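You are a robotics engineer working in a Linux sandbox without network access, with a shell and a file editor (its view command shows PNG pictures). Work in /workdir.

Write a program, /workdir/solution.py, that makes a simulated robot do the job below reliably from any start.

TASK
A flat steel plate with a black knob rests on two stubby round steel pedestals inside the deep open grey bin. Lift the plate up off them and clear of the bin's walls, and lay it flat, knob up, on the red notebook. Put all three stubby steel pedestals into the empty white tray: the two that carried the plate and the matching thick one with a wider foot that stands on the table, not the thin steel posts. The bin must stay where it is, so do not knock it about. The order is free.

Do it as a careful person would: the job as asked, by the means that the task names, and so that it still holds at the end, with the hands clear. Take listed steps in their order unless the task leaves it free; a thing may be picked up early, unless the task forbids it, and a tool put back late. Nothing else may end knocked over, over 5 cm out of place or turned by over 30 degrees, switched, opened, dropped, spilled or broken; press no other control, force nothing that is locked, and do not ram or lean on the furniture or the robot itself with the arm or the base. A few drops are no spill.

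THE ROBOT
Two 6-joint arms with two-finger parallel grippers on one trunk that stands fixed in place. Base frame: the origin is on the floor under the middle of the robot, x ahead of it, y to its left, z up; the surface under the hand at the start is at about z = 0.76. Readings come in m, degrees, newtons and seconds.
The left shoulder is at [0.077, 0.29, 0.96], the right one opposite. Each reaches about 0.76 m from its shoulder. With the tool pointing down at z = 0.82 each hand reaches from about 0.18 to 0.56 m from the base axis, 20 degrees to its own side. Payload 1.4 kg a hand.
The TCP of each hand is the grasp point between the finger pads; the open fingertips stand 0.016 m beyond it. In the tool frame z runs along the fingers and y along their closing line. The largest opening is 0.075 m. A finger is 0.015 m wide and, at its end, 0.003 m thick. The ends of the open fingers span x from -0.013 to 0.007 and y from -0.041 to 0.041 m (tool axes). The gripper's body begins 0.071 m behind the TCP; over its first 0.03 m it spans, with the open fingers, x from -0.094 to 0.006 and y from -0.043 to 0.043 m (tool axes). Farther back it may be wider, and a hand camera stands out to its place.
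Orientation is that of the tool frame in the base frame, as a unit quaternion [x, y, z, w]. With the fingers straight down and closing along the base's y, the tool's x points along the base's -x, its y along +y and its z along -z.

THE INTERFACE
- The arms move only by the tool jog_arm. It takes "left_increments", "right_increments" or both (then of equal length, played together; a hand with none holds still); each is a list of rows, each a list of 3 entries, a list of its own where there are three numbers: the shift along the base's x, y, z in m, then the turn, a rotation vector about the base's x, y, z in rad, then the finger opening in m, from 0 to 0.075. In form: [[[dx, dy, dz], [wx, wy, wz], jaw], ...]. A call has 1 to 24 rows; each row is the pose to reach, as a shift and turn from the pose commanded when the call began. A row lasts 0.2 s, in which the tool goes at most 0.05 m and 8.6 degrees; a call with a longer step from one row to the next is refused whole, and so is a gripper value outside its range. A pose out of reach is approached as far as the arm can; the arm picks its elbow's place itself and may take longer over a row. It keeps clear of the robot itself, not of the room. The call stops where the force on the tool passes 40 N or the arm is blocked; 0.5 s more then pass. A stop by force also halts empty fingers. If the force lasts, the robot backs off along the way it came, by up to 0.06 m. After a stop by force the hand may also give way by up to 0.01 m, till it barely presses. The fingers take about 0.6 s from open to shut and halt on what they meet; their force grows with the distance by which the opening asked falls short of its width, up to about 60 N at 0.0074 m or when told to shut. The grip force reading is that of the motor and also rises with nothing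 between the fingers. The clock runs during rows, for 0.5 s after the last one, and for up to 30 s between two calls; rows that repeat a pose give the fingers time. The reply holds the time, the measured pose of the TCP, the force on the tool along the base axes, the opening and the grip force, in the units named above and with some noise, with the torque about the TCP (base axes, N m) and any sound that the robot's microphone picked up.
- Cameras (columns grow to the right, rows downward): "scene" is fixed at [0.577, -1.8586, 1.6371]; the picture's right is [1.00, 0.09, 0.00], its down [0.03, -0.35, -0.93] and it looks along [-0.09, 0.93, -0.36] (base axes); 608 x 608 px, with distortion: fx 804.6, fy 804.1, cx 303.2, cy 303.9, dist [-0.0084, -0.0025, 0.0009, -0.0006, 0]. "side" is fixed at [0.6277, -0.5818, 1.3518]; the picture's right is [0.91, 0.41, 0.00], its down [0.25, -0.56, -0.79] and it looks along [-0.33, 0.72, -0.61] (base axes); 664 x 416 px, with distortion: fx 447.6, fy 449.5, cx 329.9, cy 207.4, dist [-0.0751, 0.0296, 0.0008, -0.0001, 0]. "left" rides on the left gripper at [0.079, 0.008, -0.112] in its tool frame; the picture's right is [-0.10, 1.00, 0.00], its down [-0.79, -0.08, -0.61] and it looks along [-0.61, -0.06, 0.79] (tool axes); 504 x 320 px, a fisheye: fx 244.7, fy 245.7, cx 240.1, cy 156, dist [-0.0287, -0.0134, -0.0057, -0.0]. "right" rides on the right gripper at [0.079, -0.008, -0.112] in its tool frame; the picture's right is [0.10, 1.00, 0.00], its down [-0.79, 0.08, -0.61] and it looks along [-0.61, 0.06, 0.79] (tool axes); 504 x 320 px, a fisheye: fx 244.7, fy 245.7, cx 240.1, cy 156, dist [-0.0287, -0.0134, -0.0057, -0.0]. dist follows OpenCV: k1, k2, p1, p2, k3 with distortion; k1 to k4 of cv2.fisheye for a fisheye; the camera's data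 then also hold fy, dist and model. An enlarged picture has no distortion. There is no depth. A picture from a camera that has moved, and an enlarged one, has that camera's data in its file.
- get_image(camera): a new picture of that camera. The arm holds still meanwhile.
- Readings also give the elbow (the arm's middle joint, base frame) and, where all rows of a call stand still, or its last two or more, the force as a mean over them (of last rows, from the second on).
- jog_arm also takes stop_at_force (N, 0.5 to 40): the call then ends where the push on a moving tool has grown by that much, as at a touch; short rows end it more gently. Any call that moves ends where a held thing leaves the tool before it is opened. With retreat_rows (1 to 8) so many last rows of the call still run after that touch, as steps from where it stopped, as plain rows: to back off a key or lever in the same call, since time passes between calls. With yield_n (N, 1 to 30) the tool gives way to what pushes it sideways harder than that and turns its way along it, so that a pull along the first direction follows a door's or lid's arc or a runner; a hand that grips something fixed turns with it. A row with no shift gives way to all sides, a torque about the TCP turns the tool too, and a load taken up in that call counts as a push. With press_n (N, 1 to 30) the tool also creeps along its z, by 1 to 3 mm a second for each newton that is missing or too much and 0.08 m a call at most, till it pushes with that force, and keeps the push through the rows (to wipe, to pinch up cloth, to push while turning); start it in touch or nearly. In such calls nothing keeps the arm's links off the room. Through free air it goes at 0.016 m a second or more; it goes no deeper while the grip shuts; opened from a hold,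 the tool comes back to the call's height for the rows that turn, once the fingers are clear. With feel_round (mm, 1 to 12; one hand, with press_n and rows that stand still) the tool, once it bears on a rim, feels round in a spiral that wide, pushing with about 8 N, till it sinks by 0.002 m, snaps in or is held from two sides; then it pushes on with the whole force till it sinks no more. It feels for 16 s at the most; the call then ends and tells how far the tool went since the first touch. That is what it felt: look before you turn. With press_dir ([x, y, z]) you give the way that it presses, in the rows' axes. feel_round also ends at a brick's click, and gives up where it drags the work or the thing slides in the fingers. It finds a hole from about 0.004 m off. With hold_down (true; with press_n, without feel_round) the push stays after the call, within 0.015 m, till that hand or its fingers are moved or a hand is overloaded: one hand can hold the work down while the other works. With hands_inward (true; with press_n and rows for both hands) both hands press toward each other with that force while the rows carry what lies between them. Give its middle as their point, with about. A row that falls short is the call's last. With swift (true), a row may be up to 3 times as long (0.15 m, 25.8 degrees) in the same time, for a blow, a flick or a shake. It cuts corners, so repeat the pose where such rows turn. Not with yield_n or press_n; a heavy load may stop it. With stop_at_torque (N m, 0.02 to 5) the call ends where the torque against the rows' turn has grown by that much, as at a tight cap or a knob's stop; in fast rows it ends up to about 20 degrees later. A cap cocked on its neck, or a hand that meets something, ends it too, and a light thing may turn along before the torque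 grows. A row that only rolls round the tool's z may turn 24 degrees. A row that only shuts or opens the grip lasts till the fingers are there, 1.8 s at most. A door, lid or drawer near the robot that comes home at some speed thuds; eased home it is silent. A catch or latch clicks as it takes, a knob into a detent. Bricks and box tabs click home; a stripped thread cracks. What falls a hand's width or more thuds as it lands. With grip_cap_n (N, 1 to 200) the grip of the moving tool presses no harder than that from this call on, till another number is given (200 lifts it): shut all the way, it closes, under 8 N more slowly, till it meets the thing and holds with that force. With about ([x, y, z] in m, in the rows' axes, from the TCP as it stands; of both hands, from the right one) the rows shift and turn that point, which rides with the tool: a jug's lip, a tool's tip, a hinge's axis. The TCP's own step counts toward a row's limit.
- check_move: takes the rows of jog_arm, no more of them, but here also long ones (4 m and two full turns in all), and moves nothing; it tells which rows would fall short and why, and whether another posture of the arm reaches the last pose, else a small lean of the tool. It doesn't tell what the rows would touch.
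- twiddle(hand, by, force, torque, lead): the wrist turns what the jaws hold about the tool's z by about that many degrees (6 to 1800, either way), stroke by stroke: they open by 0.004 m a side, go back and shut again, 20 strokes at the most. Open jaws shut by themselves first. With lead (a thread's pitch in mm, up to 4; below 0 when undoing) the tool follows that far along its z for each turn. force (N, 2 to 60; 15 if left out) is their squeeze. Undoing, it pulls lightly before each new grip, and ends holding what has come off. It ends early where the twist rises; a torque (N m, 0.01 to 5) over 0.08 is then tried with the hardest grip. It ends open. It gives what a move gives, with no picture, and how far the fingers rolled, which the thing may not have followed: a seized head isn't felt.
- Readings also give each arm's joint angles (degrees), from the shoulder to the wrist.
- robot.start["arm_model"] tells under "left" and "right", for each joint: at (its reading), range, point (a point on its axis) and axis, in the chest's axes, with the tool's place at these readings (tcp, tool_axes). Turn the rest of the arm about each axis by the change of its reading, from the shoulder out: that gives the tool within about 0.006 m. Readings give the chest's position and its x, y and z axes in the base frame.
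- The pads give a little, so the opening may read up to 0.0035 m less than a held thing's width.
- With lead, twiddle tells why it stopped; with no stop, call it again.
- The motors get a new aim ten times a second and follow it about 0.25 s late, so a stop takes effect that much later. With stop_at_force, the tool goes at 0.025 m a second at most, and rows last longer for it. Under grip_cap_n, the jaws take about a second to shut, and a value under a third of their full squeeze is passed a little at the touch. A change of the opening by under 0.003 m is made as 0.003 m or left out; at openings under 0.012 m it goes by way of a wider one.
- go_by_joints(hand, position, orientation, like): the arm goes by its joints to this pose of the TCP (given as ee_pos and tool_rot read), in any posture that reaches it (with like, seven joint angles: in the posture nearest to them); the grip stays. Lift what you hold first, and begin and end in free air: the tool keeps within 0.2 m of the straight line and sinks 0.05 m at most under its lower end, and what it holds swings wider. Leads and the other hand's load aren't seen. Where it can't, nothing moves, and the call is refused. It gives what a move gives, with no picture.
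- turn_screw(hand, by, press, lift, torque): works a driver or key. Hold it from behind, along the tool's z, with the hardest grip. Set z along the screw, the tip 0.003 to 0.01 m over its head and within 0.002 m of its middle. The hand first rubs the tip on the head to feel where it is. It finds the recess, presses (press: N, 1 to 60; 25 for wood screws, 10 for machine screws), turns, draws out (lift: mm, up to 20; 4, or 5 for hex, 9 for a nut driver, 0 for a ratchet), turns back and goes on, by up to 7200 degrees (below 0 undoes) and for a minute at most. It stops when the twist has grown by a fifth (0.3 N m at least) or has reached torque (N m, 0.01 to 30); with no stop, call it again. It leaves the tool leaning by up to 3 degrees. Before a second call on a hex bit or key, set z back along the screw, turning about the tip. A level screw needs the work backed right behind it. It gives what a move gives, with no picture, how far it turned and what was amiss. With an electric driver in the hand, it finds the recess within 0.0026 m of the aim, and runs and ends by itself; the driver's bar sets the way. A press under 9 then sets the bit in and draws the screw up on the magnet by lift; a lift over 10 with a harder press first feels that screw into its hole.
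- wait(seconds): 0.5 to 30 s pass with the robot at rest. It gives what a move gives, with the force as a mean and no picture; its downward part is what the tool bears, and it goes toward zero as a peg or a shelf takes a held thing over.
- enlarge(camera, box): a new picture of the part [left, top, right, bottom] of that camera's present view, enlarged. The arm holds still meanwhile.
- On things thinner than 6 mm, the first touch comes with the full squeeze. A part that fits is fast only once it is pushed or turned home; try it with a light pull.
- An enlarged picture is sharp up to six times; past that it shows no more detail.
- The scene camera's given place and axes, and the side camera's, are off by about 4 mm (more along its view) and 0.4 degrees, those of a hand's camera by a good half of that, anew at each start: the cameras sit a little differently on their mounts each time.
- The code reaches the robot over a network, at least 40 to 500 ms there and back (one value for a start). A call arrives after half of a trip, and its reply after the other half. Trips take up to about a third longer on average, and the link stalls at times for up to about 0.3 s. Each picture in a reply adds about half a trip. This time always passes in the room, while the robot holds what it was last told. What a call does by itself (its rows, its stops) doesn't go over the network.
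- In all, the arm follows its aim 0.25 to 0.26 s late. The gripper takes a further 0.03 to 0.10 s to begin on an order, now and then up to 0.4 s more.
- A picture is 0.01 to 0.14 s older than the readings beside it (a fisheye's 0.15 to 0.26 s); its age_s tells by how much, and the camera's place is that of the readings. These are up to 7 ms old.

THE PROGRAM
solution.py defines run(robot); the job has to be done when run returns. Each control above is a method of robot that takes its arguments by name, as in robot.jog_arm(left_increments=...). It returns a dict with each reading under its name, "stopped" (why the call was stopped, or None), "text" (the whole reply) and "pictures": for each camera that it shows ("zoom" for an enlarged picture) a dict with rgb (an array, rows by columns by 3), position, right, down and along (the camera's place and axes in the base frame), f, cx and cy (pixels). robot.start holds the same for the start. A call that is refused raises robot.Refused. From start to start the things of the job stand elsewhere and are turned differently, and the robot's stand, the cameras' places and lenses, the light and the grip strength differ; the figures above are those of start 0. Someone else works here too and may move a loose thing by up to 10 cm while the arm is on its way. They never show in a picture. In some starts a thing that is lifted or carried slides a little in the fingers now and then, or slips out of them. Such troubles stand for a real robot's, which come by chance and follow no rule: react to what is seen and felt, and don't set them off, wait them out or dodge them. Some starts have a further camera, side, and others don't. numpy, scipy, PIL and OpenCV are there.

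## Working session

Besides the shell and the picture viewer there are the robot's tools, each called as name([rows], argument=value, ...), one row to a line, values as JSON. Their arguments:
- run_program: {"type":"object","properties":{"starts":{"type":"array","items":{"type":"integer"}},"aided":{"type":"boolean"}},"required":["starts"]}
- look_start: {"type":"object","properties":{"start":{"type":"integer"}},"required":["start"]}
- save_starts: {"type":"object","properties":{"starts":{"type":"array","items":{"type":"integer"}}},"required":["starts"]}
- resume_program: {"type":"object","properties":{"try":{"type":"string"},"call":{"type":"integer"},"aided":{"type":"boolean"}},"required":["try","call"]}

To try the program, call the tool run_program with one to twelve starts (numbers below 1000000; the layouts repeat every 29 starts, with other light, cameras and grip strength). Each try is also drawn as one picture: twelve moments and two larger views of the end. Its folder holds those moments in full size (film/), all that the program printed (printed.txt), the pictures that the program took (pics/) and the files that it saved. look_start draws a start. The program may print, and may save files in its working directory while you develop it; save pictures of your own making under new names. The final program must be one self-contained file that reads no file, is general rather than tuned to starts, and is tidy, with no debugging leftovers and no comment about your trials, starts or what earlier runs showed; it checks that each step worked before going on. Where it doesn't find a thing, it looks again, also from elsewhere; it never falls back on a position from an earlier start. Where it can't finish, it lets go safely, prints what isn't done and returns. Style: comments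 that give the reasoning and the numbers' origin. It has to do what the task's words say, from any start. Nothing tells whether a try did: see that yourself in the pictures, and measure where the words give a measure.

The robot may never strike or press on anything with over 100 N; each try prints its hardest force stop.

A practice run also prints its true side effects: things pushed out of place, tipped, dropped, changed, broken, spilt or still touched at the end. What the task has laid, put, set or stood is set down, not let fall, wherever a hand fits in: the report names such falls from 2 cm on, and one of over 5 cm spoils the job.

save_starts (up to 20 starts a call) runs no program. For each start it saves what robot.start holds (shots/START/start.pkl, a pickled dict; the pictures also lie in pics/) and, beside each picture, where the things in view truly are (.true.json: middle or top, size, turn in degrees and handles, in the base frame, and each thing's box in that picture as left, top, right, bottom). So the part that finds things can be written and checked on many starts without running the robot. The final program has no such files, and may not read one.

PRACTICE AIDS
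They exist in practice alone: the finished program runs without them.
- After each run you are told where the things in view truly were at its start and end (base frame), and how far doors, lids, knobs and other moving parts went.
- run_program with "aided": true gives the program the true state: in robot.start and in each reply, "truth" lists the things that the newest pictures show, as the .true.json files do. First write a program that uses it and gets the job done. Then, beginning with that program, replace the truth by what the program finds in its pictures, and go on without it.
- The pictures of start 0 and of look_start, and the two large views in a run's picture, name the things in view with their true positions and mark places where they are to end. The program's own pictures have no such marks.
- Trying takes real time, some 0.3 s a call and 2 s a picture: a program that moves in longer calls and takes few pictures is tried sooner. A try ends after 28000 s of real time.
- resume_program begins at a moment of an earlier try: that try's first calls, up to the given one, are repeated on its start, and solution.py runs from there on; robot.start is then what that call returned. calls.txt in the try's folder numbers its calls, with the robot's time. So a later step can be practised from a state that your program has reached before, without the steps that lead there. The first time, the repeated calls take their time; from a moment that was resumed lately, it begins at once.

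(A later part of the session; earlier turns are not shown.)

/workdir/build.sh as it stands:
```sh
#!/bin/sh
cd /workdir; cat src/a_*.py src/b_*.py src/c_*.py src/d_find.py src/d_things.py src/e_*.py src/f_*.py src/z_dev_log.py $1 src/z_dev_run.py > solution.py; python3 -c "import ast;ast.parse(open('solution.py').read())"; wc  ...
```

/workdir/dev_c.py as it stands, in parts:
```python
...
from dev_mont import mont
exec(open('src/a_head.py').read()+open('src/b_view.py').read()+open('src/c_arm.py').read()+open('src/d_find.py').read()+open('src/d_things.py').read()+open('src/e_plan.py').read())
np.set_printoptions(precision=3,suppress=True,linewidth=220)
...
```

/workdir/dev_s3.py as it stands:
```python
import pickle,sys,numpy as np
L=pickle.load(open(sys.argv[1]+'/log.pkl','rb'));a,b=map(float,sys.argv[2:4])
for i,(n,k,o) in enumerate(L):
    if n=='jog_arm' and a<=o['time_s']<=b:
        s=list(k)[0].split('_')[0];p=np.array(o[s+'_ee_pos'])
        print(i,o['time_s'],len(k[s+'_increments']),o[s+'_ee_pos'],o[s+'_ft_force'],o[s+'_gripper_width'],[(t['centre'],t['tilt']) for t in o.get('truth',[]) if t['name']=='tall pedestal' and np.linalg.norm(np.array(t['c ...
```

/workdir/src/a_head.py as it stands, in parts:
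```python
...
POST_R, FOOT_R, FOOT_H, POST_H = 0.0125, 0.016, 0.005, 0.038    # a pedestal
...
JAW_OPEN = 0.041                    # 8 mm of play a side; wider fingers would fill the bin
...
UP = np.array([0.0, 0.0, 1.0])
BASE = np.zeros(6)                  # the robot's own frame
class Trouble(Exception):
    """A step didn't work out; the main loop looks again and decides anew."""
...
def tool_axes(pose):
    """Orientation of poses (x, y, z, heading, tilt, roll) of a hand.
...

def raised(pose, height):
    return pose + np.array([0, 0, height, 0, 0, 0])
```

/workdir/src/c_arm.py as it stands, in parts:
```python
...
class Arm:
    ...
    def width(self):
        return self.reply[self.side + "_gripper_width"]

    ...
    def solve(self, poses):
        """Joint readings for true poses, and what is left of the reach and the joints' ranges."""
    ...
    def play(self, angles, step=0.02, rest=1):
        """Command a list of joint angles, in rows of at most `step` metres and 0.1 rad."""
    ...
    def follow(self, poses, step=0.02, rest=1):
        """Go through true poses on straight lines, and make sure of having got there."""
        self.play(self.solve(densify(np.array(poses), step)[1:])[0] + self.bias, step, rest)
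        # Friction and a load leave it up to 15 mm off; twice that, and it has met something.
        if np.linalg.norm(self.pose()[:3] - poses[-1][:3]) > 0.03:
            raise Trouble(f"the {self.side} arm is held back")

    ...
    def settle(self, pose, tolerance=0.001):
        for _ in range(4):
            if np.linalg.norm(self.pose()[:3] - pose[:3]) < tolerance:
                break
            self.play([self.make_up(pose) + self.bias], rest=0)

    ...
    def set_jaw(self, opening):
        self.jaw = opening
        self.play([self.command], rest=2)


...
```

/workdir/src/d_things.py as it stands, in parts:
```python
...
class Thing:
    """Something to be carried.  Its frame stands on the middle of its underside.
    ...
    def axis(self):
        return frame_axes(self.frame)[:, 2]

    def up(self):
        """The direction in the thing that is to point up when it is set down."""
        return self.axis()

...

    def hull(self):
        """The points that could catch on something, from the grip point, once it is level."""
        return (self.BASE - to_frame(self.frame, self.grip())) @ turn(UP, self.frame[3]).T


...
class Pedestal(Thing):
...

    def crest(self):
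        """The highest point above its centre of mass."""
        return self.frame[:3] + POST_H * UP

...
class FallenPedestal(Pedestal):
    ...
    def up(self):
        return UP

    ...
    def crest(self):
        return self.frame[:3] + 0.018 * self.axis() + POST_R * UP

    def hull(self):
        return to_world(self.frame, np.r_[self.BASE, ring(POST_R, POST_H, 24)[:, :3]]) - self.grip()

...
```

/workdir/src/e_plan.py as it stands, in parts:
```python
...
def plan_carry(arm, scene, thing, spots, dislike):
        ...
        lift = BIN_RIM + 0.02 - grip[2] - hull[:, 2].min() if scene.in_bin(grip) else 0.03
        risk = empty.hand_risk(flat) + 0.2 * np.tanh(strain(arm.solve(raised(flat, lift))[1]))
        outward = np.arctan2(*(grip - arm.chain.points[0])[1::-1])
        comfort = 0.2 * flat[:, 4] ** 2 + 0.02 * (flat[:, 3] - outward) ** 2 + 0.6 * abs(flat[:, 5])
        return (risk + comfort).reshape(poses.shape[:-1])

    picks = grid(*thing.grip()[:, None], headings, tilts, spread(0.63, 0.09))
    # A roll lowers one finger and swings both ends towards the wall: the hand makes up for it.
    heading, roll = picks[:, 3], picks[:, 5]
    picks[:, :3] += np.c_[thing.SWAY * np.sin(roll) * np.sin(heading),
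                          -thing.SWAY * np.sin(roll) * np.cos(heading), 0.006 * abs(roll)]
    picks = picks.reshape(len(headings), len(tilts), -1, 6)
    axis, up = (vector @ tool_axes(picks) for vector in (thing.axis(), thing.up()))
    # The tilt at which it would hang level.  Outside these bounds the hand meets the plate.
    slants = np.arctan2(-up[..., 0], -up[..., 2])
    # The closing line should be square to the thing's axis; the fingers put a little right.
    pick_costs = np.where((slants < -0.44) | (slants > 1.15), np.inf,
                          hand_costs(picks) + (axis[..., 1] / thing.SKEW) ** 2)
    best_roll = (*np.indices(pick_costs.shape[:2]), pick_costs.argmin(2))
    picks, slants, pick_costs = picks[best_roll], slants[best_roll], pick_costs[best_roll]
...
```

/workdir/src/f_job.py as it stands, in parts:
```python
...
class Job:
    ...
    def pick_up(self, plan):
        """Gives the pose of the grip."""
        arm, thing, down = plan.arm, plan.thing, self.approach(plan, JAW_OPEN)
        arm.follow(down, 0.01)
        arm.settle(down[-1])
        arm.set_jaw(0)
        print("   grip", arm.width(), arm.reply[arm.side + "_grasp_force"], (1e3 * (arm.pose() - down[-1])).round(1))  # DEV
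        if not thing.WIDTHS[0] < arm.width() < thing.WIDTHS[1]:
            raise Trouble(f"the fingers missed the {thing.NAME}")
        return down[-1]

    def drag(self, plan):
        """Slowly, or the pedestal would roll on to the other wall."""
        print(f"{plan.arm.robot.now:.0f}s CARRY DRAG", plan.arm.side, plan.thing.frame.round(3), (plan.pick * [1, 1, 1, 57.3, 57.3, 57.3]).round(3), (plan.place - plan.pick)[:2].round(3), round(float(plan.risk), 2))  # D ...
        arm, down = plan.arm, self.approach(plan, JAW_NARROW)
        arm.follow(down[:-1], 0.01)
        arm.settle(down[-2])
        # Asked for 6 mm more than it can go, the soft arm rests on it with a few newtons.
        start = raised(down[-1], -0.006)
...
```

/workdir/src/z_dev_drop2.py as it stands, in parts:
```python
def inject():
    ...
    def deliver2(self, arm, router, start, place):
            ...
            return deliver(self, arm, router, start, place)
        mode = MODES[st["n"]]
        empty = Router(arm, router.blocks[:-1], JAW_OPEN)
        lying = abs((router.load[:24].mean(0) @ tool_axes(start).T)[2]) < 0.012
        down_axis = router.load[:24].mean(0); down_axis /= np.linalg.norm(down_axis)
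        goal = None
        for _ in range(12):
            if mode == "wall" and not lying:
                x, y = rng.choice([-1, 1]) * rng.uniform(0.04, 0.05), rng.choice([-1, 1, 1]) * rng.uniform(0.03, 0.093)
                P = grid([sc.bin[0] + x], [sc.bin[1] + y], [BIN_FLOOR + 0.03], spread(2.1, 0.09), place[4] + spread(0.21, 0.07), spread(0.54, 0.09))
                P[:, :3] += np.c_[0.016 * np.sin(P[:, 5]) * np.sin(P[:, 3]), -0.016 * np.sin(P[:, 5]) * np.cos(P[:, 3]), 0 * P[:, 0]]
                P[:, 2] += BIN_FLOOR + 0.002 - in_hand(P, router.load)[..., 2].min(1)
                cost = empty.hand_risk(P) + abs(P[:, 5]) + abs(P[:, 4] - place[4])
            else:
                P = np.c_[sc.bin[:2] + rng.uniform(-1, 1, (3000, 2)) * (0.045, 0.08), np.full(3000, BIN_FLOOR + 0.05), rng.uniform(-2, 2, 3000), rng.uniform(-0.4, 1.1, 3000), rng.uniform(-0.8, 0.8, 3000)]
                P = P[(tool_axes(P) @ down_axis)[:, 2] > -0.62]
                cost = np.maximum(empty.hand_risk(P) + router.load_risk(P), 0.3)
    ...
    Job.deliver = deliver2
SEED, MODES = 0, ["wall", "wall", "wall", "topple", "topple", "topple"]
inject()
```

```bash
cd /workdir && export OMP_NUM_THREADS=1 OPENBLAS_NUM_THREADS=1; python3 dev_s3.py runs/018_start19 668 720; awk '/^579s/,/^773s/' runs/018_start19/notes.txt | cut -c1-170 | head -70
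```

```text
328 677.7 16 [0.5746, -0.2107, 0.9868] [4.2, 0.5, 2.7] 0.0409 [([0.601, -0.209, 0.783], 0)] [[0.55, -0.15]]
329 680.4 9 [0.5766, -0.2088, 0.8702] [-0.3, -0.5, 2.0] 0.0409 [([0.601, -0.209, 0.783], 0)] [[0.55, -0.15]]
331 683.0 5 [0.5768, -0.2093, 0.8321] [-4.2, -0.6, 1.6] 0.0409 [([0.601, -0.209, 0.783], 0)] [[0.55, -0.15]]
332 684.0 1 [0.585, -0.207, 0.8371] [-5.2, -0.4, 0.7] 0.0409 [([0.601, -0.209, 0.783], 0)] [[0.55, -0.15]]
333 685.1 1 [0.5849, -0.2068, 0.8367] [-0.1, -0.5, 2.1] 0.0409 [([0.601, -0.209, 0.783], 0)] [[0.55, -0.15]]
334 686.3 1 [0.5827, -0.2072, 0.8334] [-2.6, -1.7, 0.7] 0.0409 [([0.601, -0.209, 0.783], 0)] [[0.55, -0.15]]
335 688.3 5 [0.5895, -0.2065, 0.8064] [-3.0, 0.4, 2.1] 0.0409 [([0.602, -0.21, 0.783], 0)] [[0.55, -0.15]]
336 689.5 1 [0.5895, -0.2065, 0.8061] [-3.4, -0.4, 2.5] 0.0409 [([0.602, -0.21, 0.783], 0)] [[0.55, -0.15]]
337 690.6 1 [0.5898, -0.2069, 0.8059] [-4.2, -1.2, 3.8] 0.0409 [([0.602, -0.21, 0.783], 0)] [[0.55, -0.15]]
338 691.6 1 [0.59, -0.2076, 0.8056] [-5.4, -0.7, 4.1] 0.0409 [([0.602, -0.21, 0.783], 0)] [[0.55, -0.15]]
339 692.8 1 [0.5899, -0.2069, 0.8055] [-3.5, -0.3, 5.1] 0.0409 [([0.602, -0.21, 0.783], 0)] [[0.55, -0.15]]
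340 694.5 3 [0.6001, -0.2043, 0.8153] [-0.4, -0.9, 5.3] 0.0236 [([0.617, -0.204, 0.788], 31)] [[0.575, -0.15]]
341 697.2 3 [0.5897, -0.2058, 0.8167] [-0.5, 0.9, -0.9] 0.0236 [([0.604, -0.204, 0.788], 27)] [[0.575, -0.15]]
342 699.0 4 [0.5632, -0.2099, 0.8227] [2.7, 1.8, -4.4] 0.0236 [([0.574, -0.208, 0.792], 22)] [[0.562, -0.155]]
343 700.8 4 [0.566, -0.2083, 0.8517] [-2.4, 0.1, -4.3] 0.0236 [([0.577, -0.208, 0.822], 23)] [[0.561, -0.155]]
344 703.6 9 [0.5253, -0.0958, 0.859] [-8.1, -1.7, -2.3] 0.0236 [([0.523, -0.091, 0.836], 15), ([0.579, -0.065, 0.783], 0)] [[0.561, -0.155]]
345 704.9 2 [0.5273, -0.0952, 0.8432] [-1.1, -1.0, 0.8] 0.0236 [([0.524, -0.09, 0.82], 15), ([0.579, -0.065, 0.783], 0)] [[0.561, -0.155]]
346 706.8 5 [0.5149, -0.0947, 0.8082] [-9.5, -1.8, -1.5] 0.0236 [([0.511, -0.089, 0.787], 19), ([0.579, -0.065, 0.783], 0)] [[0.561, -0.155]]
347 708.2 2 [0.5147, -0.0931, 0.807] [-8.7, -1.4, 2.8] 0.0236 [([0.51, -0.088, 0.787], 20), ([0.579, -0.065, 0.783], 0)] [[0.561, -0.155]]
348 709.4 1 [0.5146, -0.0925, 0.8067] [-2.6, -0.8, 5.1] 0.0236 [([0.51, -0.088, 0.787], 20), ([0.579, -0.065, 0.783], 0)] [[0.561, -0.155]]
349 710.6 1 [0.5148, -0.0919, 0.8059] [7.5, -0.1, 7.9] 0.0236 [([0.51, -0.087, 0.787], 20), ([0.579, -0.065, 0.783], 0)] [[0.561, -0.155]]
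350 711.7 1 [0.5139, -0.0913, 0.8052] [7.1, -0.7, 9.8] 0.0236 [([0.51, -0.087, 0.787], 19), ([0.579, -0.065, 0.783], 0)] [[0.561, -0.155]]
351 712.7 1 [0.5131, -0.0919, 0.8042] [-6.7, -3.0, 11.2] 0.0236 [([0.51, -0.086, 0.787], 19), ([0.579, -0.065, 0.783], 0)] [[0.561, -0.155]]
352 714.5 3 [0.5081, -0.097, 0.784] [-0.2, -2.0, 6.1] 0.0406 [([0.504, -0.083, 0.783], 0), ([0.573, -0.067, 0.783], 0)] [[0.552, -0.156]]
353 715.9 2 [0.5068, -0.0991, 0.7876] [-9.5, -2.6, 1.6] 0.0403 [([0.504, -0.083, 0.783], 0), ([0.572, -0.067, 0.783], 0)] [[0.551, -0.156]]
354 717.7 4 [0.5113, -0.0979, 0.8053] [1.0, -0.1, -0.6] 0.0406 [([0.503, -0.083, 0.783], 0), ([0.572, -0.067, 0.783], 0)] [[0.55, -0.156]]
355 719.7 4 [0.5244, -0.0966, 0.8411] [-4.3, -1.2, -1.3] 0.0406 [([0.503, -0.083, 0.783], 0), ([0.572, -0.067, 0.783], 0)] [[0.55, -0.156]]
579s Trouble: there is no safe way to go on.
   [left lock 141] [0.3 1.1 0.5 0.3 0.2 2.1]
   [left lock 90] [-0.5 -0.5 -0.1  0.7  0.9 -0.5]
   [left lock 135] [-0.1 -1.   0.3  1.2 -1.3 -1.4]
   [left lock 119] [-0.3 -0.2 -0.1  0.1 -1.4  0.6]
   [left lock 191] [ 0.1 -0.7 -0.2 -1.6 -1.2 -1.8]
   [right lock 74] [ 0.8 -0.7 -0.   0.1 -0.9 -1.7]
   [right lock 68] [ 0.1  0.2  0.2  0.6 -0.   0.9]
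   [right lock 50] [ 0.2 -0.5 -0.5  1.  -0.6 -0.8]
   bin 0.48 [ 0.5376 -0.1382  0.76    0.0008]
   notebook 0.52 [0.5116 0.3306 0.76   0.9798]
   plate 0.19 0.06 [0.4786 0.2948 0.8056 0.9858 0.     0.    ]
   plate 0.51 0.47 [0.517  0.3319 0.7719 0.9592 0.     0.    ]
   tray 0.53 [ 0.549   0.0632  0.76   -0.0004]
   Pedestal 0.53 [0.5526 0.0608 0.7646 0.     0.     0.    ]
   Pedestal 0.46 [ 0.5616 -0.0466  0.7647  0.      0.      0.    ]
   Pedestal 0.41 [ 0.5883 -0.1963  0.7653  0.      0.      0.    ]
   Pedestal 0.16 [0.4013 0.3812 0.7642 0.     0.     0.    ]
   Pedestal 0.05 [0.3109 0.4329 0.7622 0.     0.     0.    ]
   Pedestal 0.04 [0.2806 0.4384 0.7595 0.     0.     0.    ]
   Pedestal 0.01 [0.6104 0.1033 0.7641 0.     0.     0.    ]
   Pedestal 0.01 [0.6103 0.0233 0.7603 0.     0.     0.    ]
   Pedestal 0.0 [0.3936 0.2987 0.7669 0.     0.     0.    ]
   Pedestal 0.53 [0.5526 0.0608 0.7646 0.     0.     0.    ]
   Pedestal 0.46 [ 0.5616 -0.0466  0.7647  0.      0.      0.    ]
   Pedestal 0.41 [ 0.5883 -0.1963  0.7653  0.      0.      0.    ]
   Pedestal 0.16 [0.4013 0.3812 0.7642 0.     0.     0.    ]
   Pedestal 0.05 [0.3109 0.4329 0.7622 0.     0.     0.    ]
   Pedestal 0.04 [0.2806 0.4384 0.7595 0.     0.     0.    ]
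   Pedestal 0.01 [0.6104 0.1033 0.7641 0.     0.     0.    ]
   Pedestal 0.01 [0.6103 0.0233 0.7603 0.     0.     0.    ]
   Pedestal 0.0 [0.3936 0.2987 0.7669 0.     0.     0.    ]
   choice pedestal [(inf, inf), (5.28, 2.4)]
   choice pedestal [(inf, inf), (2.47, 0.71)]
   choice pedestal [(inf, inf), (149.37, 148.41)]
   choice pedestal [(inf, inf), (2.55, 0.66)]
647s CARRY right Pedestal [  0.58   -0.194   0.797  75.006  28.002 -30.942] [ 0.505  0.053  0.792  5.    28.002  0.   ] 0.71
   hover 6 0.4 [0. 1.]
   grip 0.0236 58.7 [ 11.5   2.8  11.7 -11.4  29.5 -41.7]
      creep [  7.5   1.3  -6.5   3.2   5.4 -26.6] 0.0236
      creep [-12.7  -2.8 -20.1   4.  -26.2  66.3] 0.0236
      creep [ -9.9  -1.  -11.2   2.5 -14.4  41.7] 0.0236
      creep [  8.6  -0.5  16.7  -1.6  -4.8 -48.6] 0.0236
      creep [  3.7  -0.1   3.    2.7  -3.5 -24.3] 0.0236
      creep [  3.6   1.5  11.9   1.8   8.9 -18.2] 0.0236
INJECTED wall [-0.038  0.057  0.798  1.643  0.699  0.27 ]
      creep [ -1.5  -2.1 -16.6   2.3 -28.3   1. ] 0.0403
      creep [-10.9  -0.9 -19.1  -1.4 -29.7  59.5] 0.0406
      creep [-4.1  0.5 -4.3  4.3 -8.3 18.4] 0.0406
      creep [ 0.6  1.5  0.7  1.3  1.4 -1.7] 0.0406
      creep [-2.1  0.7 -2.   0.6  0.4  6.9] 0.0406
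      creep [-0.7 -0.5 -1.7  5.   6.   2.2] 0.0406
      creep [ 1.  -1.7  0.5 -2.7 -1.5 -3.7] 0.0406
      creep [ 1.3  0.4  4.1 -2.1  5.1 -0.8] 0.0406
      creep [ 0.  -2.2  1.5 -3.6 -0.1 -9.5] 0.0406
      creep [-1.3 -0.1 -4.5 -0.7 -7.7 11.3] 0.0406
   [right lock 109] [-0.3  0.3 -0.2 -0.5 -1.5 -1.9]
   [right lock 116] [ 0.2  1.2  0.8 -1.1  0.7  2.1]
   [right lock 94] [ 0.  -0.2 -0.   0.2  0.9 -1.2]
   [right lock 93] [ 0.3  0.2  0.3 -0.7  1.2  0.5]
   [right lock 55] [-0.5  0.3 -0.5  0.1 -1.9 -0.3]
   [left lock 141] [ 0.5  0.9  0.3 -0.5 -1.   2.4]
   [left lock 81] [-0.   0.6 -0.2 -0.9 -0.   0.6]
   [left lock 171] [ 0.3 -0.6 -0.1 -2.2  0.3 -1.4]
   bin 0.5 [ 0.5378 -0.1434  0.76    0.017 ]
   notebook 0.52 [0.5114 0.3305 0.76   0.9774]
   plate 0.24 0.12 [0.497  0.3148 0.7885 0.983  0.     0.    ]
   plate 0.5 0.47 [0.5171 0.3316 0.7717 0.9642 0.     0.    ]
   tray 0.48 [0.5486 0.0626 0.76   0.0007]
   Pedestal 0.54 [0.5528 0.0608 0.764  0.     0.     0.    ]
```

```bash
cd /workdir && export OMP_NUM_THREADS=1 OPENBLAS_NUM_THREADS=1; python3 dev_s3.py runs/018_start7 1395 1425; awk '/^1374s/,/^Done/' runs/018_start7/notes.txt | cut -c1-170 | head -20;  python3 dev_s3.py runs/018_start2 1420 1450
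```

```text
691 1402.2 21 [0.5226, -0.1296, 0.9894] [-3.3, -2.4, -2.4] 0.0406 [([0.549, -0.128, 0.783], 0)] [[0.497, -0.15]]
692 1404.8 9 [0.5263, -0.1254, 0.8779] [0.2, -0.7, 2.8] 0.0406 [([0.549, -0.128, 0.783], 0)] [[0.497, -0.15]]
694 1407.1 5 [0.5302, -0.1201, 0.8415] [-3.1, -1.5, 1.2] 0.0406 [([0.549, -0.128, 0.783], 0)] [[0.497, -0.15]]
695 1408.1 1 [0.5332, -0.1184, 0.8416] [-4.4, -2.2, 1.3] 0.0406 [([0.549, -0.128, 0.783], 0)] [[0.497, -0.15]]
696 1409.1 1 [0.5341, -0.1178, 0.8408] [-3.8, -2.0, 1.3] 0.0406 [([0.549, -0.128, 0.783], 0)] [[0.497, -0.15]]
697 1410.9 5 [0.5448, -0.114, 0.8141] [-1.2, -0.4, 1.7] 0.0406 [([0.555, -0.127, 0.783], 0)] [[0.505, -0.149]]
698 1411.9 1 [0.5449, -0.1147, 0.8133] [2.0, 0.6, 1.6] 0.0406 [([0.555, -0.127, 0.783], 0)] [[0.505, -0.149]]
699 1412.9 1 [0.5433, -0.1158, 0.8117] [-0.5, -0.9, -0.4] 0.0408 [([0.553, -0.127, 0.783], 0)] [[0.505, -0.149]]
700 1413.9 1 [0.543, -0.1167, 0.8109] [0.0, 0.0, 1.2] 0.0408 [([0.552, -0.127, 0.783], 0)] [[0.505, -0.149]]
701 1414.9 1 [0.5427, -0.1168, 0.8108] [3.1, 1.9, -0.3] 0.0408 [([0.551, -0.127, 0.783], 0)] [[0.505, -0.149]]
702 1416.5 3 [0.5432, -0.1139, 0.8214] [-0.8, 0.9, 3.9] 0.0234 [([0.555, -0.126, 0.788], 31)] [[0.527, -0.149]]
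703 1418.4 3 [0.5318, -0.1181, 0.823] [7.5, 4.5, -2.7] 0.0234 [([0.542, -0.13, 0.788], 30)] [[0.519, -0.151]]
704 1420.0 4 [0.5138, -0.1271, 0.8348] [4.1, 2.3, -4.0] 0.0234 [([0.522, -0.138, 0.8], 28)] [[0.508, -0.153]]
705 1421.6 4 [0.5159, -0.1254, 0.8611] [-0.1, 0.5, -4.0] 0.0234 [([0.525, -0.136, 0.826], 29)] [[0.508, -0.153]]
706 1423.0 3 [0.5234, -0.124, 0.8889] [-0.3, 0.5, -4.7] 0.0234 [([0.533, -0.133, 0.853], 30)] [[0.508, -0.153]]
707 1424.4 3 [0.5227, -0.1232, 0.9087] [0.3, -0.3, -4.3] 0.0234 [([0.532, -0.133, 0.873], 30)] [[0.508, -0.153]]
1374s CARRY right Pedestal [  0.528  -0.112   0.795  75.006  28.002 -30.942] [ 0.544  0.054  0.793  5.    32.002  0.   ] 1.07
   hover 6 0.44 [2. 2.]
   grip 0.0234 57.6 [  3.2   3.4  10.7  -4.8  13.6 -11.4]
      creep [-2.  -0.8 -7.3 -4.1 -9.2 16.8] 0.0234
      creep [-13.6  -4.4 -15.   14.4 -31.2  53.8] 0.0234
      creep [ -8.4  -2.4  -9.1  10.3 -18.5  36.2] 0.0234
      creep [-0.7 -0.6 -1.7  1.  -1.4  9.8] 0.0234
      creep [-1.4  0.4 -2.   1.1 -0.8  3.7] 0.0234
      creep [-1.  -1.   1.  -4.8  5.  -1.1] 0.0234
      creep [ 0.3  0.4 -1.9 -0.7 -0.4 -3.8] 0.0234
      creep [-1.1 -1.2  1.3  1.8 -4.8  1.9] 0.0234
   across 0.0234 [-0.6 -0.2 13.7 17.2 16.3 22.3]
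      creep [ 0.   0.4 13.6 17.1  9.9 18. ] 0.0234
      creep [ 1.4  0.4  5.4 -1.5 14.8  2.2] 0.0234
      creep [-1.2  0.  -2.2  3.5  0.9 -7. ] 0.0234
      creep [ 1.4  0.8  6.5 -0.   3.1  7.2] 0.0234
      creep [ 0.8  2.3  2.1  0.  10.2  3.5] 0.0234
      creep [-0.7  0.4 -1.1 -3.9 -5.2 -5.6] 0.0234
      creep [-0.2  0.2 -3.2 -0.3  6.2  0.7] 0.0234
     down 20 [-0.  -1.3 23.6  1.3  4.9  3.7] [4.4, 4.1, -0.1]
670 1426.9 21 [0.47, -0.0516, 0.9798] [-3.6, 2.9, -0.5] 0.0407 [([0.497, -0.067, 0.783], 0)] [[0.45, -0.1]]
671 1429.6 9 [0.4739, -0.0588, 0.8627] [-1.0, 1.3, 1.5] 0.0407 [([0.497, -0.067, 0.783], 0)] [[0.45, -0.1]]
673 1432.1 5 [0.4794, -0.0586, 0.8278] [-3.2, 3.9, 0.2] 0.0407 [([0.497, -0.067, 0.783], 0)] [[0.45, -0.1]]
674 1433.2 1 [0.4811, -0.0596, 0.8288] [-8.4, 9.8, -0.2] 0.0407 [([0.497, -0.067, 0.783], 0)] [[0.45, -0.1]]
675 1434.2 1 [0.4832, -0.0606, 0.8279] [-6.4, 6.6, 0.3] 0.0407 [([0.497, -0.067, 0.783], 0)] [[0.45, -0.1]]
676 1435.3 1 [0.4837, -0.0609, 0.8283] [-0.9, 0.2, 0.8] 0.0407 [([0.497, -0.067, 0.783], 0)] [[0.45, -0.1]]
677 1436.3 1 [0.4822, -0.0599, 0.825] [2.3, -2.7, 1.0] 0.0407 [([0.497, -0.067, 0.783], 0)] [[0.45, -0.1]]
678 1438.2 5 [0.4898, -0.0604, 0.8007] [-0.1, -0.4, 1.1] 0.0407 [([0.497, -0.067, 0.783], 0)] [[0.45, -0.1]]
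679 1439.3 1 [0.4908, -0.0602, 0.7972] [-1.5, 1.5, 1.1] 0.0407 [([0.497, -0.067, 0.783], 0)] [[0.45, -0.1]]
680 1440.3 1 [0.4905, -0.0604, 0.7971] [-4.3, 5.2, 1.2] 0.0407 [([0.497, -0.067, 0.783], 0)] [[0.45, -0.1]]
681 1442.0 3 [0.4914, -0.0631, 0.802] [-0.8, 0.0, 3.0] 0.0237 [([0.498, -0.069, 0.788], 25)] [[0.455, -0.1]]
682 1444.1 3 [0.4798, -0.0567, 0.8031] [-1.3, 3.7, -1.8] 0.0237 [([0.487, -0.06, 0.787], 23)] [[0.455, -0.1]]
683 1445.5 3 [0.4723, -0.0548, 0.8213] [6.4, -7.3, -4.3] 0.0237 [([0.479, -0.058, 0.805], 23)] [[0.455, -0.1]]
684 1447.2 4 [0.4719, -0.0559, 0.8547] [-0.3, 0.9, -3.1] 0.0237 [([0.479, -0.06, 0.839], 24)] [[0.455, -0.1]]
685 1448.7 3 [0.4738, -0.057, 0.8779] [6.9, -8.6, -2.3] 0.0237 [([0.481, -0.062, 0.861], 24)] [[0.455, -0.1]]
686 1449.9 2 [0.4725, -0.0539, 0.9007] [1.9, -2.0, -1.4] 0.0237 [([0.479, -0.059, 0.885], 25)] [[0.455, -0.1]]
```

```bash
cd /workdir && cp -r src src_old3 && python3 - <<'E'
import re
p='src/f_job.py';s=open(p).read()
old='''        arm.follow(down, 0.01)
        arm.settle(down[-1])
        arm.set_jaw(0)
        print("   grip", arm.width(), arm.reply[arm.side + "_grasp_force"], (1e3 * (arm.pose() - down[-1])).round(1))  # DEV
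        if not thing.WIDTHS[0] < arm.width() < thing.WIDTHS[1]:
            raise Trouble(f"the fingers missed the {thing.NAME}")
        return down[-1]
'''
new='''        arm.follow(down, 0.01)
        arm.settle(down[-1])
        print("   at", (1e3 * (arm.pose() - down[-1])).round(1))  # DEV
        held = down[-1] + thing.tipping(down[-1])
        if np.linalg.norm(held - down[-1]) > 0.004:
            # Close bit by bit and go along, or its foot would shove the bin the other way.
            for pose, jaw in zip(np.linspace(down[-1], held, 5)[1:], JAW_OPEN - 0.0035 * np.arange(1, 5)):
                arm.jaw = jaw
                arm.play([arm.solve(pose)[0] + arm.bias], rest=0)
        arm.set_jaw(0)
        print("   grip", arm.width(), arm.reply[arm.side + "_grasp_force"], (1e3 * (arm.pose() - held)).round(1))  # DEV
        if not thing.WIDTHS[0] < arm.width() < thing.WIDTHS[1]:
            raise Trouble(f"the fingers missed the {thing.NAME}")
        return held
'''
assert old in s; open(p,'w').write(s.replace(old,new))
p='src/d_things.py';s=open(p).read()
old='''    def hull(self):
        """The points that could catch on something, from the grip point, once it is level."""
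'''
new='''    def tipping(self, pick):
        """How far the hand has to give way as its fingers shut in that pose."""
        return np.zeros(6)

'''+old
assert old in s; s=s.replace(old,new)
old='''    def crest(self):
        """The highest point above its centre of mass."""
'''
new='''    def tipping(self, pick):
        # Rolled fingers turn it over the rim of its foot, which moves its top aside and up.
        return sideways(pick, 0.032) + raised(BASE, 0.02 * abs(np.sin(pick[5])))

'''+old
assert old in s; s=s.replace(old,new)
old='''    def crest(self):
        return self.frame[:3] + 0.018 * self.axis() + POST_R * UP
'''
new='''    tipping = Thing.tipping             # it is round about the axis of a roll

'''+old
assert old in s; s=s.replace(old,new)
open(p,'w').write(s)
p='src/a_head.py';s=open(p).read()
old='''def raised(pose, height):
    return pose + np.array([0, 0, height, 0, 0, 0])
'''
new=old+'''

def sideways(pose, length):
    """The level shift of a point that far up the fingers, as a roll leans them."""
    way = length * np.sin(pose[..., 5]) * -1j * np.exp(1j * pose[..., 3])
    return np.multiply.outer(way.real, np.eye(6)[0]) + np.multiply.outer(way.imag, np.eye(6)[1])
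'''
assert old in s; open(p,'w').write(s.replace(old,new))
p='src/e_plan.py';s=open(p).read()
old='''    heading, roll = picks[:, 3], picks[:, 5]
    picks[:, :3] += np.c_[thing.SWAY * np.sin(roll) * np.sin(heading),
                          -thing.SWAY * np.sin(roll) * np.cos(heading), 0.006 * abs(roll)]
'''
new='''    picks += sideways(picks, thing.SWAY)
    picks[:, 2] += 0.006 * abs(picks[:, 5])
'''
assert old in s; open(p,'w').write(s.replace(old,new))
s=open('src/z_dev_drop2.py').read()
s=s.replace('x, y = rng.choice([-1, 1]) * rng.uniform(0.04, 0.05), rng.choice([-1, 1, 1]) * rng.uniform(0.03, 0.093)','x, y = rng.uniform(0.028, 0.042), rng.uniform(-0.07, 0.08)')
s=s.replace('["wall", "wall", "wall", "topple", "topple", "topple"]','["wall"] * 6')
open('src/z_dev_drop3.py','w').write(s)
E
./build.sh src/z_dev_drop3.py; python3 - <<'E'
import sys; sys.path.insert(0,'/workdir')
import numpy as np, solution as S
p=np.array([[0,0,0,1.3,0.4,-0.5],[0,0,0,0.2,0.1,0.3]])
print(S.sideways(p,0.016)); h,r=p[:,3],p[:,5]; print(np.c_[.016*np.sin(r)*np.sin(h),-.016*np.sin(r)*np.cos(h)]); print(S.sideways(p[0],0.032), -S.tool_axes(p[0])[:,2])
E
```

```text
1581 solution.py
[[-0.00739127  0.00205193  0.          0.          0.          0.        ]
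 [ 0.00093937 -0.00463407  0.          0.          0.          0.        ]]
[[-0.00739127  0.00205193]
 [ 0.00093937 -0.00463407]]
[-0.01478254  0.00410386  0.          0.          0.          0.        ] [-0.52965713 -0.25710505  0.80830707]
```

run_program(starts=[7,19,4], aided=true)

```text
start 7: the program ran to its end; ended at 1675 s after 894 calls; force stops 0; side effects: none; picture: runs/019_start7/film.png
truly, at the start (base frame, m): bath lid middle [0.5, -0.155, 0.816], turned -90.0 degrees; notebook middle [0.441, 0.283, 0.766], turned -27.0 degrees; drying tray top [0.51, 0.05, 0.761], turned 0.0 degrees; tall pedestal middle [0.398, 0.014, 0.779], turned -6.0 degrees; parts bin middle [0.5, -0.15, 0.822], turned 0.0 degrees; drying tray middle [0.51, 0.05, 0.769], turned 0.0 degrees; long optical post middle [0.66, -0.17, 0.803], turned -90.0 degrees; short optical post middle [0.66, -0.21, 0.791], turned -90.0 degrees; post rack middle [0.66, -0.23, 0.773], turned -90.0 degrees; thumbscrew middle [0.658, -0.063, 0.775], turned -90.0 degrees; upper mirror knob middle [0.667, -0.382, 0.862], turned to 0.0 degrees (shut 0.0, open 120.0); thumbscrew middle [0.682, -0.086, 0.775], turned -90.0 degrees; screw tray middle [0.67, -0.05, 0.771], turned -90.0 degrees; thumbscrew middle [0.658, -0.017, 0.775], turned -90.0 degrees; lid middle [0.685, 0.235, 0.943], turned -90.0 degrees; lower mirror knob middle [0.691, -0.358, 0.828], turned to 0.0 degrees (shut 0.0, open 120.0)
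truly, at the end (base frame, m): bath lid middle [0.446, 0.287, 0.787], turned -118.0 degrees; notebook middle [0.441, 0.283, 0.766], turned -27.0 degrees; tall pedestal middle [0.517, 0.053, 0.783], turned -145.0 degrees; drying tray top [0.51, 0.05, 0.761], turned 0.0 degrees; tall pedestal middle [0.562, 0.053, 0.778], turned -88.0 degrees; tall pedestal middle [0.468, 0.048, 0.783], turned -26.0 degrees; upper mirror knob middle [0.667, -0.382, 0.862], turned to 0.0 degrees (shut 0.0, open 120.0); cured mirror middle [0.633, -0.55, 0.768], turned -98.0 degrees; parts bin middle [0.5, -0.15, 0.822], turned 0.0 degrees
truly, parts that move: upper mirror knob turns from 0 (shut) to 120 (open) degrees: 0 at the start, 0 to 0 on the way, 0 at the end; lower mirror knob turns from 0 (shut) to 120 (open) degrees: 0 at the start, 0 to 0 on the way, 0 at the end
81s Trouble: the right arm stopped in row 4 (right hand): the held thing left the tool; the commanded pose is now the measured one.
INJECTED wall [ 0.026 -0.009  0.797  1.461  0.489 -0.18 ]
470s Trouble: the pedestal is no longer there.
INJECTED wall [ 0.03   0.069  0.798  1.643  0.768 -0.36 ]
INJECTED wall [ 0.032 -0.028  0.797  1.461  0.489 -0.27 ]
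INJECTED wall [ 0.035 -0.019  0.797  1.461  0.489 -0.27 ]
INJECTED wall [ 0.032  0.006  0.797  1.461  0.489 -0.27 ]
INJECTED wall [ 0.027  0.024  0.797  1.552  0.419 -0.27 ]
1385s Trouble: the right arm stopped in row 3 (right hand): the held thing left the tool; the commanded pose is now the measured one.
Done: the plate lies on the notebook and three pedestals are in the tray.

start 19: the program ran to its end; ended at 2640 s after 1204 calls; force stops 1, the hardest at 40 N; side effects: none; picture: runs/019_start19/film.png
truly, at the start (base frame, m): bath lid middle [0.55, -0.155, 0.816], turned -90.0 degrees; notebook middle [0.521, 0.315, 0.766], turned 56.0 degrees; drying tray top [0.56, 0.05, 0.761], turned 0.0 degrees; tall pedestal middle [0.418, 0.01, 0.779], turned -160.0 degrees; drying tray middle [0.56, 0.05, 0.769], turned 0.0 degrees; lid middle [0.735, 0.235, 0.943], turned -90.0 degrees; deionised water bottle middle [0.735, 0.235, 0.854], turned -90.0 degrees; parts bin middle [0.55, -0.15, 0.822], turned 0.0 degrees; lid middle [0.72, 0.06, 0.81], turned -90.0 degrees; lab beaker middle [0.735, 0.14, 0.807], turned -90.0 degrees; crystal jar middle [0.72, 0.06, 0.786], turned -90.0 degrees; thumbscrew middle [0.708, -0.017, 0.775], turned -90.0 degrees
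truly, at the end (base frame, m): bath lid middle [0.527, 0.318, 0.787], turned 145.0 degrees; notebook middle [0.521, 0.315, 0.766], turned 56.0 degrees; tall pedestal middle [0.603, 0.062, 0.783], turned -149.0 degrees; drying tray top [0.56, 0.05, 0.761], turned 0.0 degrees; tall pedestal middle [0.524, 0.058, 0.778], turned 91.0 degrees; tall pedestal middle [0.564, 0.047, 0.783], turned -130.0 degrees; lid middle [0.72, 0.06, 0.81], turned -90.0 degrees; drying tray middle [0.56, 0.05, 0.769], turned 0.0 degrees; lid middle [0.735, 0.235, 0.943], turned -90.0 degrees; crystal jar middle [0.72, 0.06, 0.786], turned -90.0 degrees; lab beaker middle [0.735, 0.14, 0.807], turned -90.0 degrees; thumbscrew middle [0.708, -0.017, 0.775], turned -90.0 degrees; deionised water bottle middle [0.735, 0.235, 0.854], turned -90.0 degrees; thumbscrew middle [0.708, -0.063, 0.775], turned -90.0 degrees; thumbscrew middle [0.732, -0.04, 0.775], turned -90.0 degrees; screw tray middle [0.72, -0.05, 0.771], turned -90.0 degrees
truly, parts that move: upper mirror knob turns from 0 (shut) to 120 (open) degrees: 0 at the start, 0 to 0 on the way, 0 at the end; lower mirror knob turns from 0 (shut) to 120 (open) degrees: 0 at the start, 0 to 0 on the way, 0 at the end
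INJECTED wall [ 0.027 -0.013  0.797  1.278  0.628 -0.18 ]
INJECTED wall [ 0.031  0.065  0.798  1.37   0.838 -0.18 ]
566s Trouble: the right arm stopped in row 1 (right hand): the force on the tool passed its limit at 40 N (the readings are from after the stop); the commanded pose is now the measured one.
INJECTED wall [ 0.033 -0.036  0.814  1.779 -0.08  -0.222]
INJECTED wall [-0.008  0.013  0.814  0.133  0.387  0.004]
1425s Trouble: there is no safe way to go on.
INJECTED wall [-0.027 -0.058  0.814 -0.153  0.313 -0.355]
1878s Trouble: there is no safe way to go on.
1945s Trouble: there is no safe way to go on.
2012s Trouble: there is no safe way to go on.
2184s Trouble: there is no safe way to go on.
2253s Trouble: there is no safe way to go on.
2375s Trouble: the right arm stopped in row 1 (right hand): the held thing left the tool; the commanded pose is now the measured one.
2483s Trouble: the right arm stopped in row 1 (right hand): the held thing left the tool; the commanded pose is now the measured one.
Not done, as last seen: 1 of the pedestals are not in the tray.

start 4: the program ran to its end; ended at 1392 s after 825 calls; force stops 0; side effects: none; picture: runs/019_start4/film.png
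truly, at the start (base frame, m): bath lid middle [0.5, -0.155, 0.816], turned -90.0 degrees; notebook middle [0.504, 0.267, 0.766], turned 43.0 degrees; drying tray top [0.528, 0.045, 0.761], turned 6.0 degrees; tall pedestal middle [0.371, -0.055, 0.779], turned 9.0 degrees; parts bin middle [0.5, -0.15, 0.822], turned 0.0 degrees; long optical post middle [0.66, -0.17, 0.803], turned -90.0 degrees; short optical post middle [0.66, -0.21, 0.791], turned -90.0 degrees; drying tray middle [0.528, 0.045, 0.769], turned 6.0 degrees; post rack middle [0.66, -0.23, 0.773], turned -90.0 degrees; upper mirror knob middle [0.667, -0.382, 0.862], turned to 0.0 degrees (shut 0.0, open 120.0); thumbscrew middle [0.658, -0.063, 0.775], turned -90.0 degrees; lower mirror knob middle [0.691, -0.358, 0.828], turned to 0.0 degrees (shut 0.0, open 120.0); thumbscrew middle [0.682, -0.086, 0.775], turned -90.0 degrees; screw tray middle [0.67, -0.05, 0.771], turned -90.0 degrees; thumbscrew middle [0.658, -0.017, 0.775], turned -90.0 degrees; thumbscrew middle [0.682, -0.04, 0.775], turned -90.0 degrees
truly, at the end (base frame, m): bath lid middle [0.509, 0.269, 0.787], turned 135.0 degrees; notebook middle [0.504, 0.267, 0.766], turned 43.0 degrees; tall pedestal middle [0.489, 0.044, 0.783], turned -155.0 degrees; drying tray top [0.528, 0.045, 0.761], turned 6.0 degrees; tall pedestal middle [0.532, 0.054, 0.783], turned 88.0 degrees; upper mirror knob middle [0.667, -0.382, 0.862], turned to 0.0 degrees (shut 0.0, open 120.0); parts bin middle [0.502, -0.15, 0.822], turned -1.0 degrees; cured mirror middle [0.633, -0.55, 0.768], turned -98.0 degrees
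truly, parts that move: upper mirror knob turns from 0 (shut) to 120 (open) degrees: 0 at the start, 0 to 0 on the way, 0 at the end; lower mirror knob turns from 0 (shut) to 120 (open) degrees: 0 at the start, 0 to 0 on the way, 0 at the end
INJECTED wall [ 0.029  0.018  0.797  1.461  0.489 -0.27 ]
355s Trouble: the right arm stopped in row 1 (right hand): the held thing left the tool; the commanded pose is now the measured one.
INJECTED wall [ 0.03  -0.001  0.797  1.461  0.489 -0.27 ]
INJECTED wall [ 0.025 -0.03   0.798  1.096  0.559 -0.27 ]
641s Trouble: the right arm stopped in row 4 (right hand): the held thing left the tool; the commanded pose is now the measured one.
INJECTED wall [ 0.03  -0.01   0.797  1.37   0.559 -0.27 ]
INJECTED wall [ 0.031  0.075  0.798  1.643  0.769 -0.36 ]
Done: the plate lies on the notebook and three pedestals are in the tray.
```

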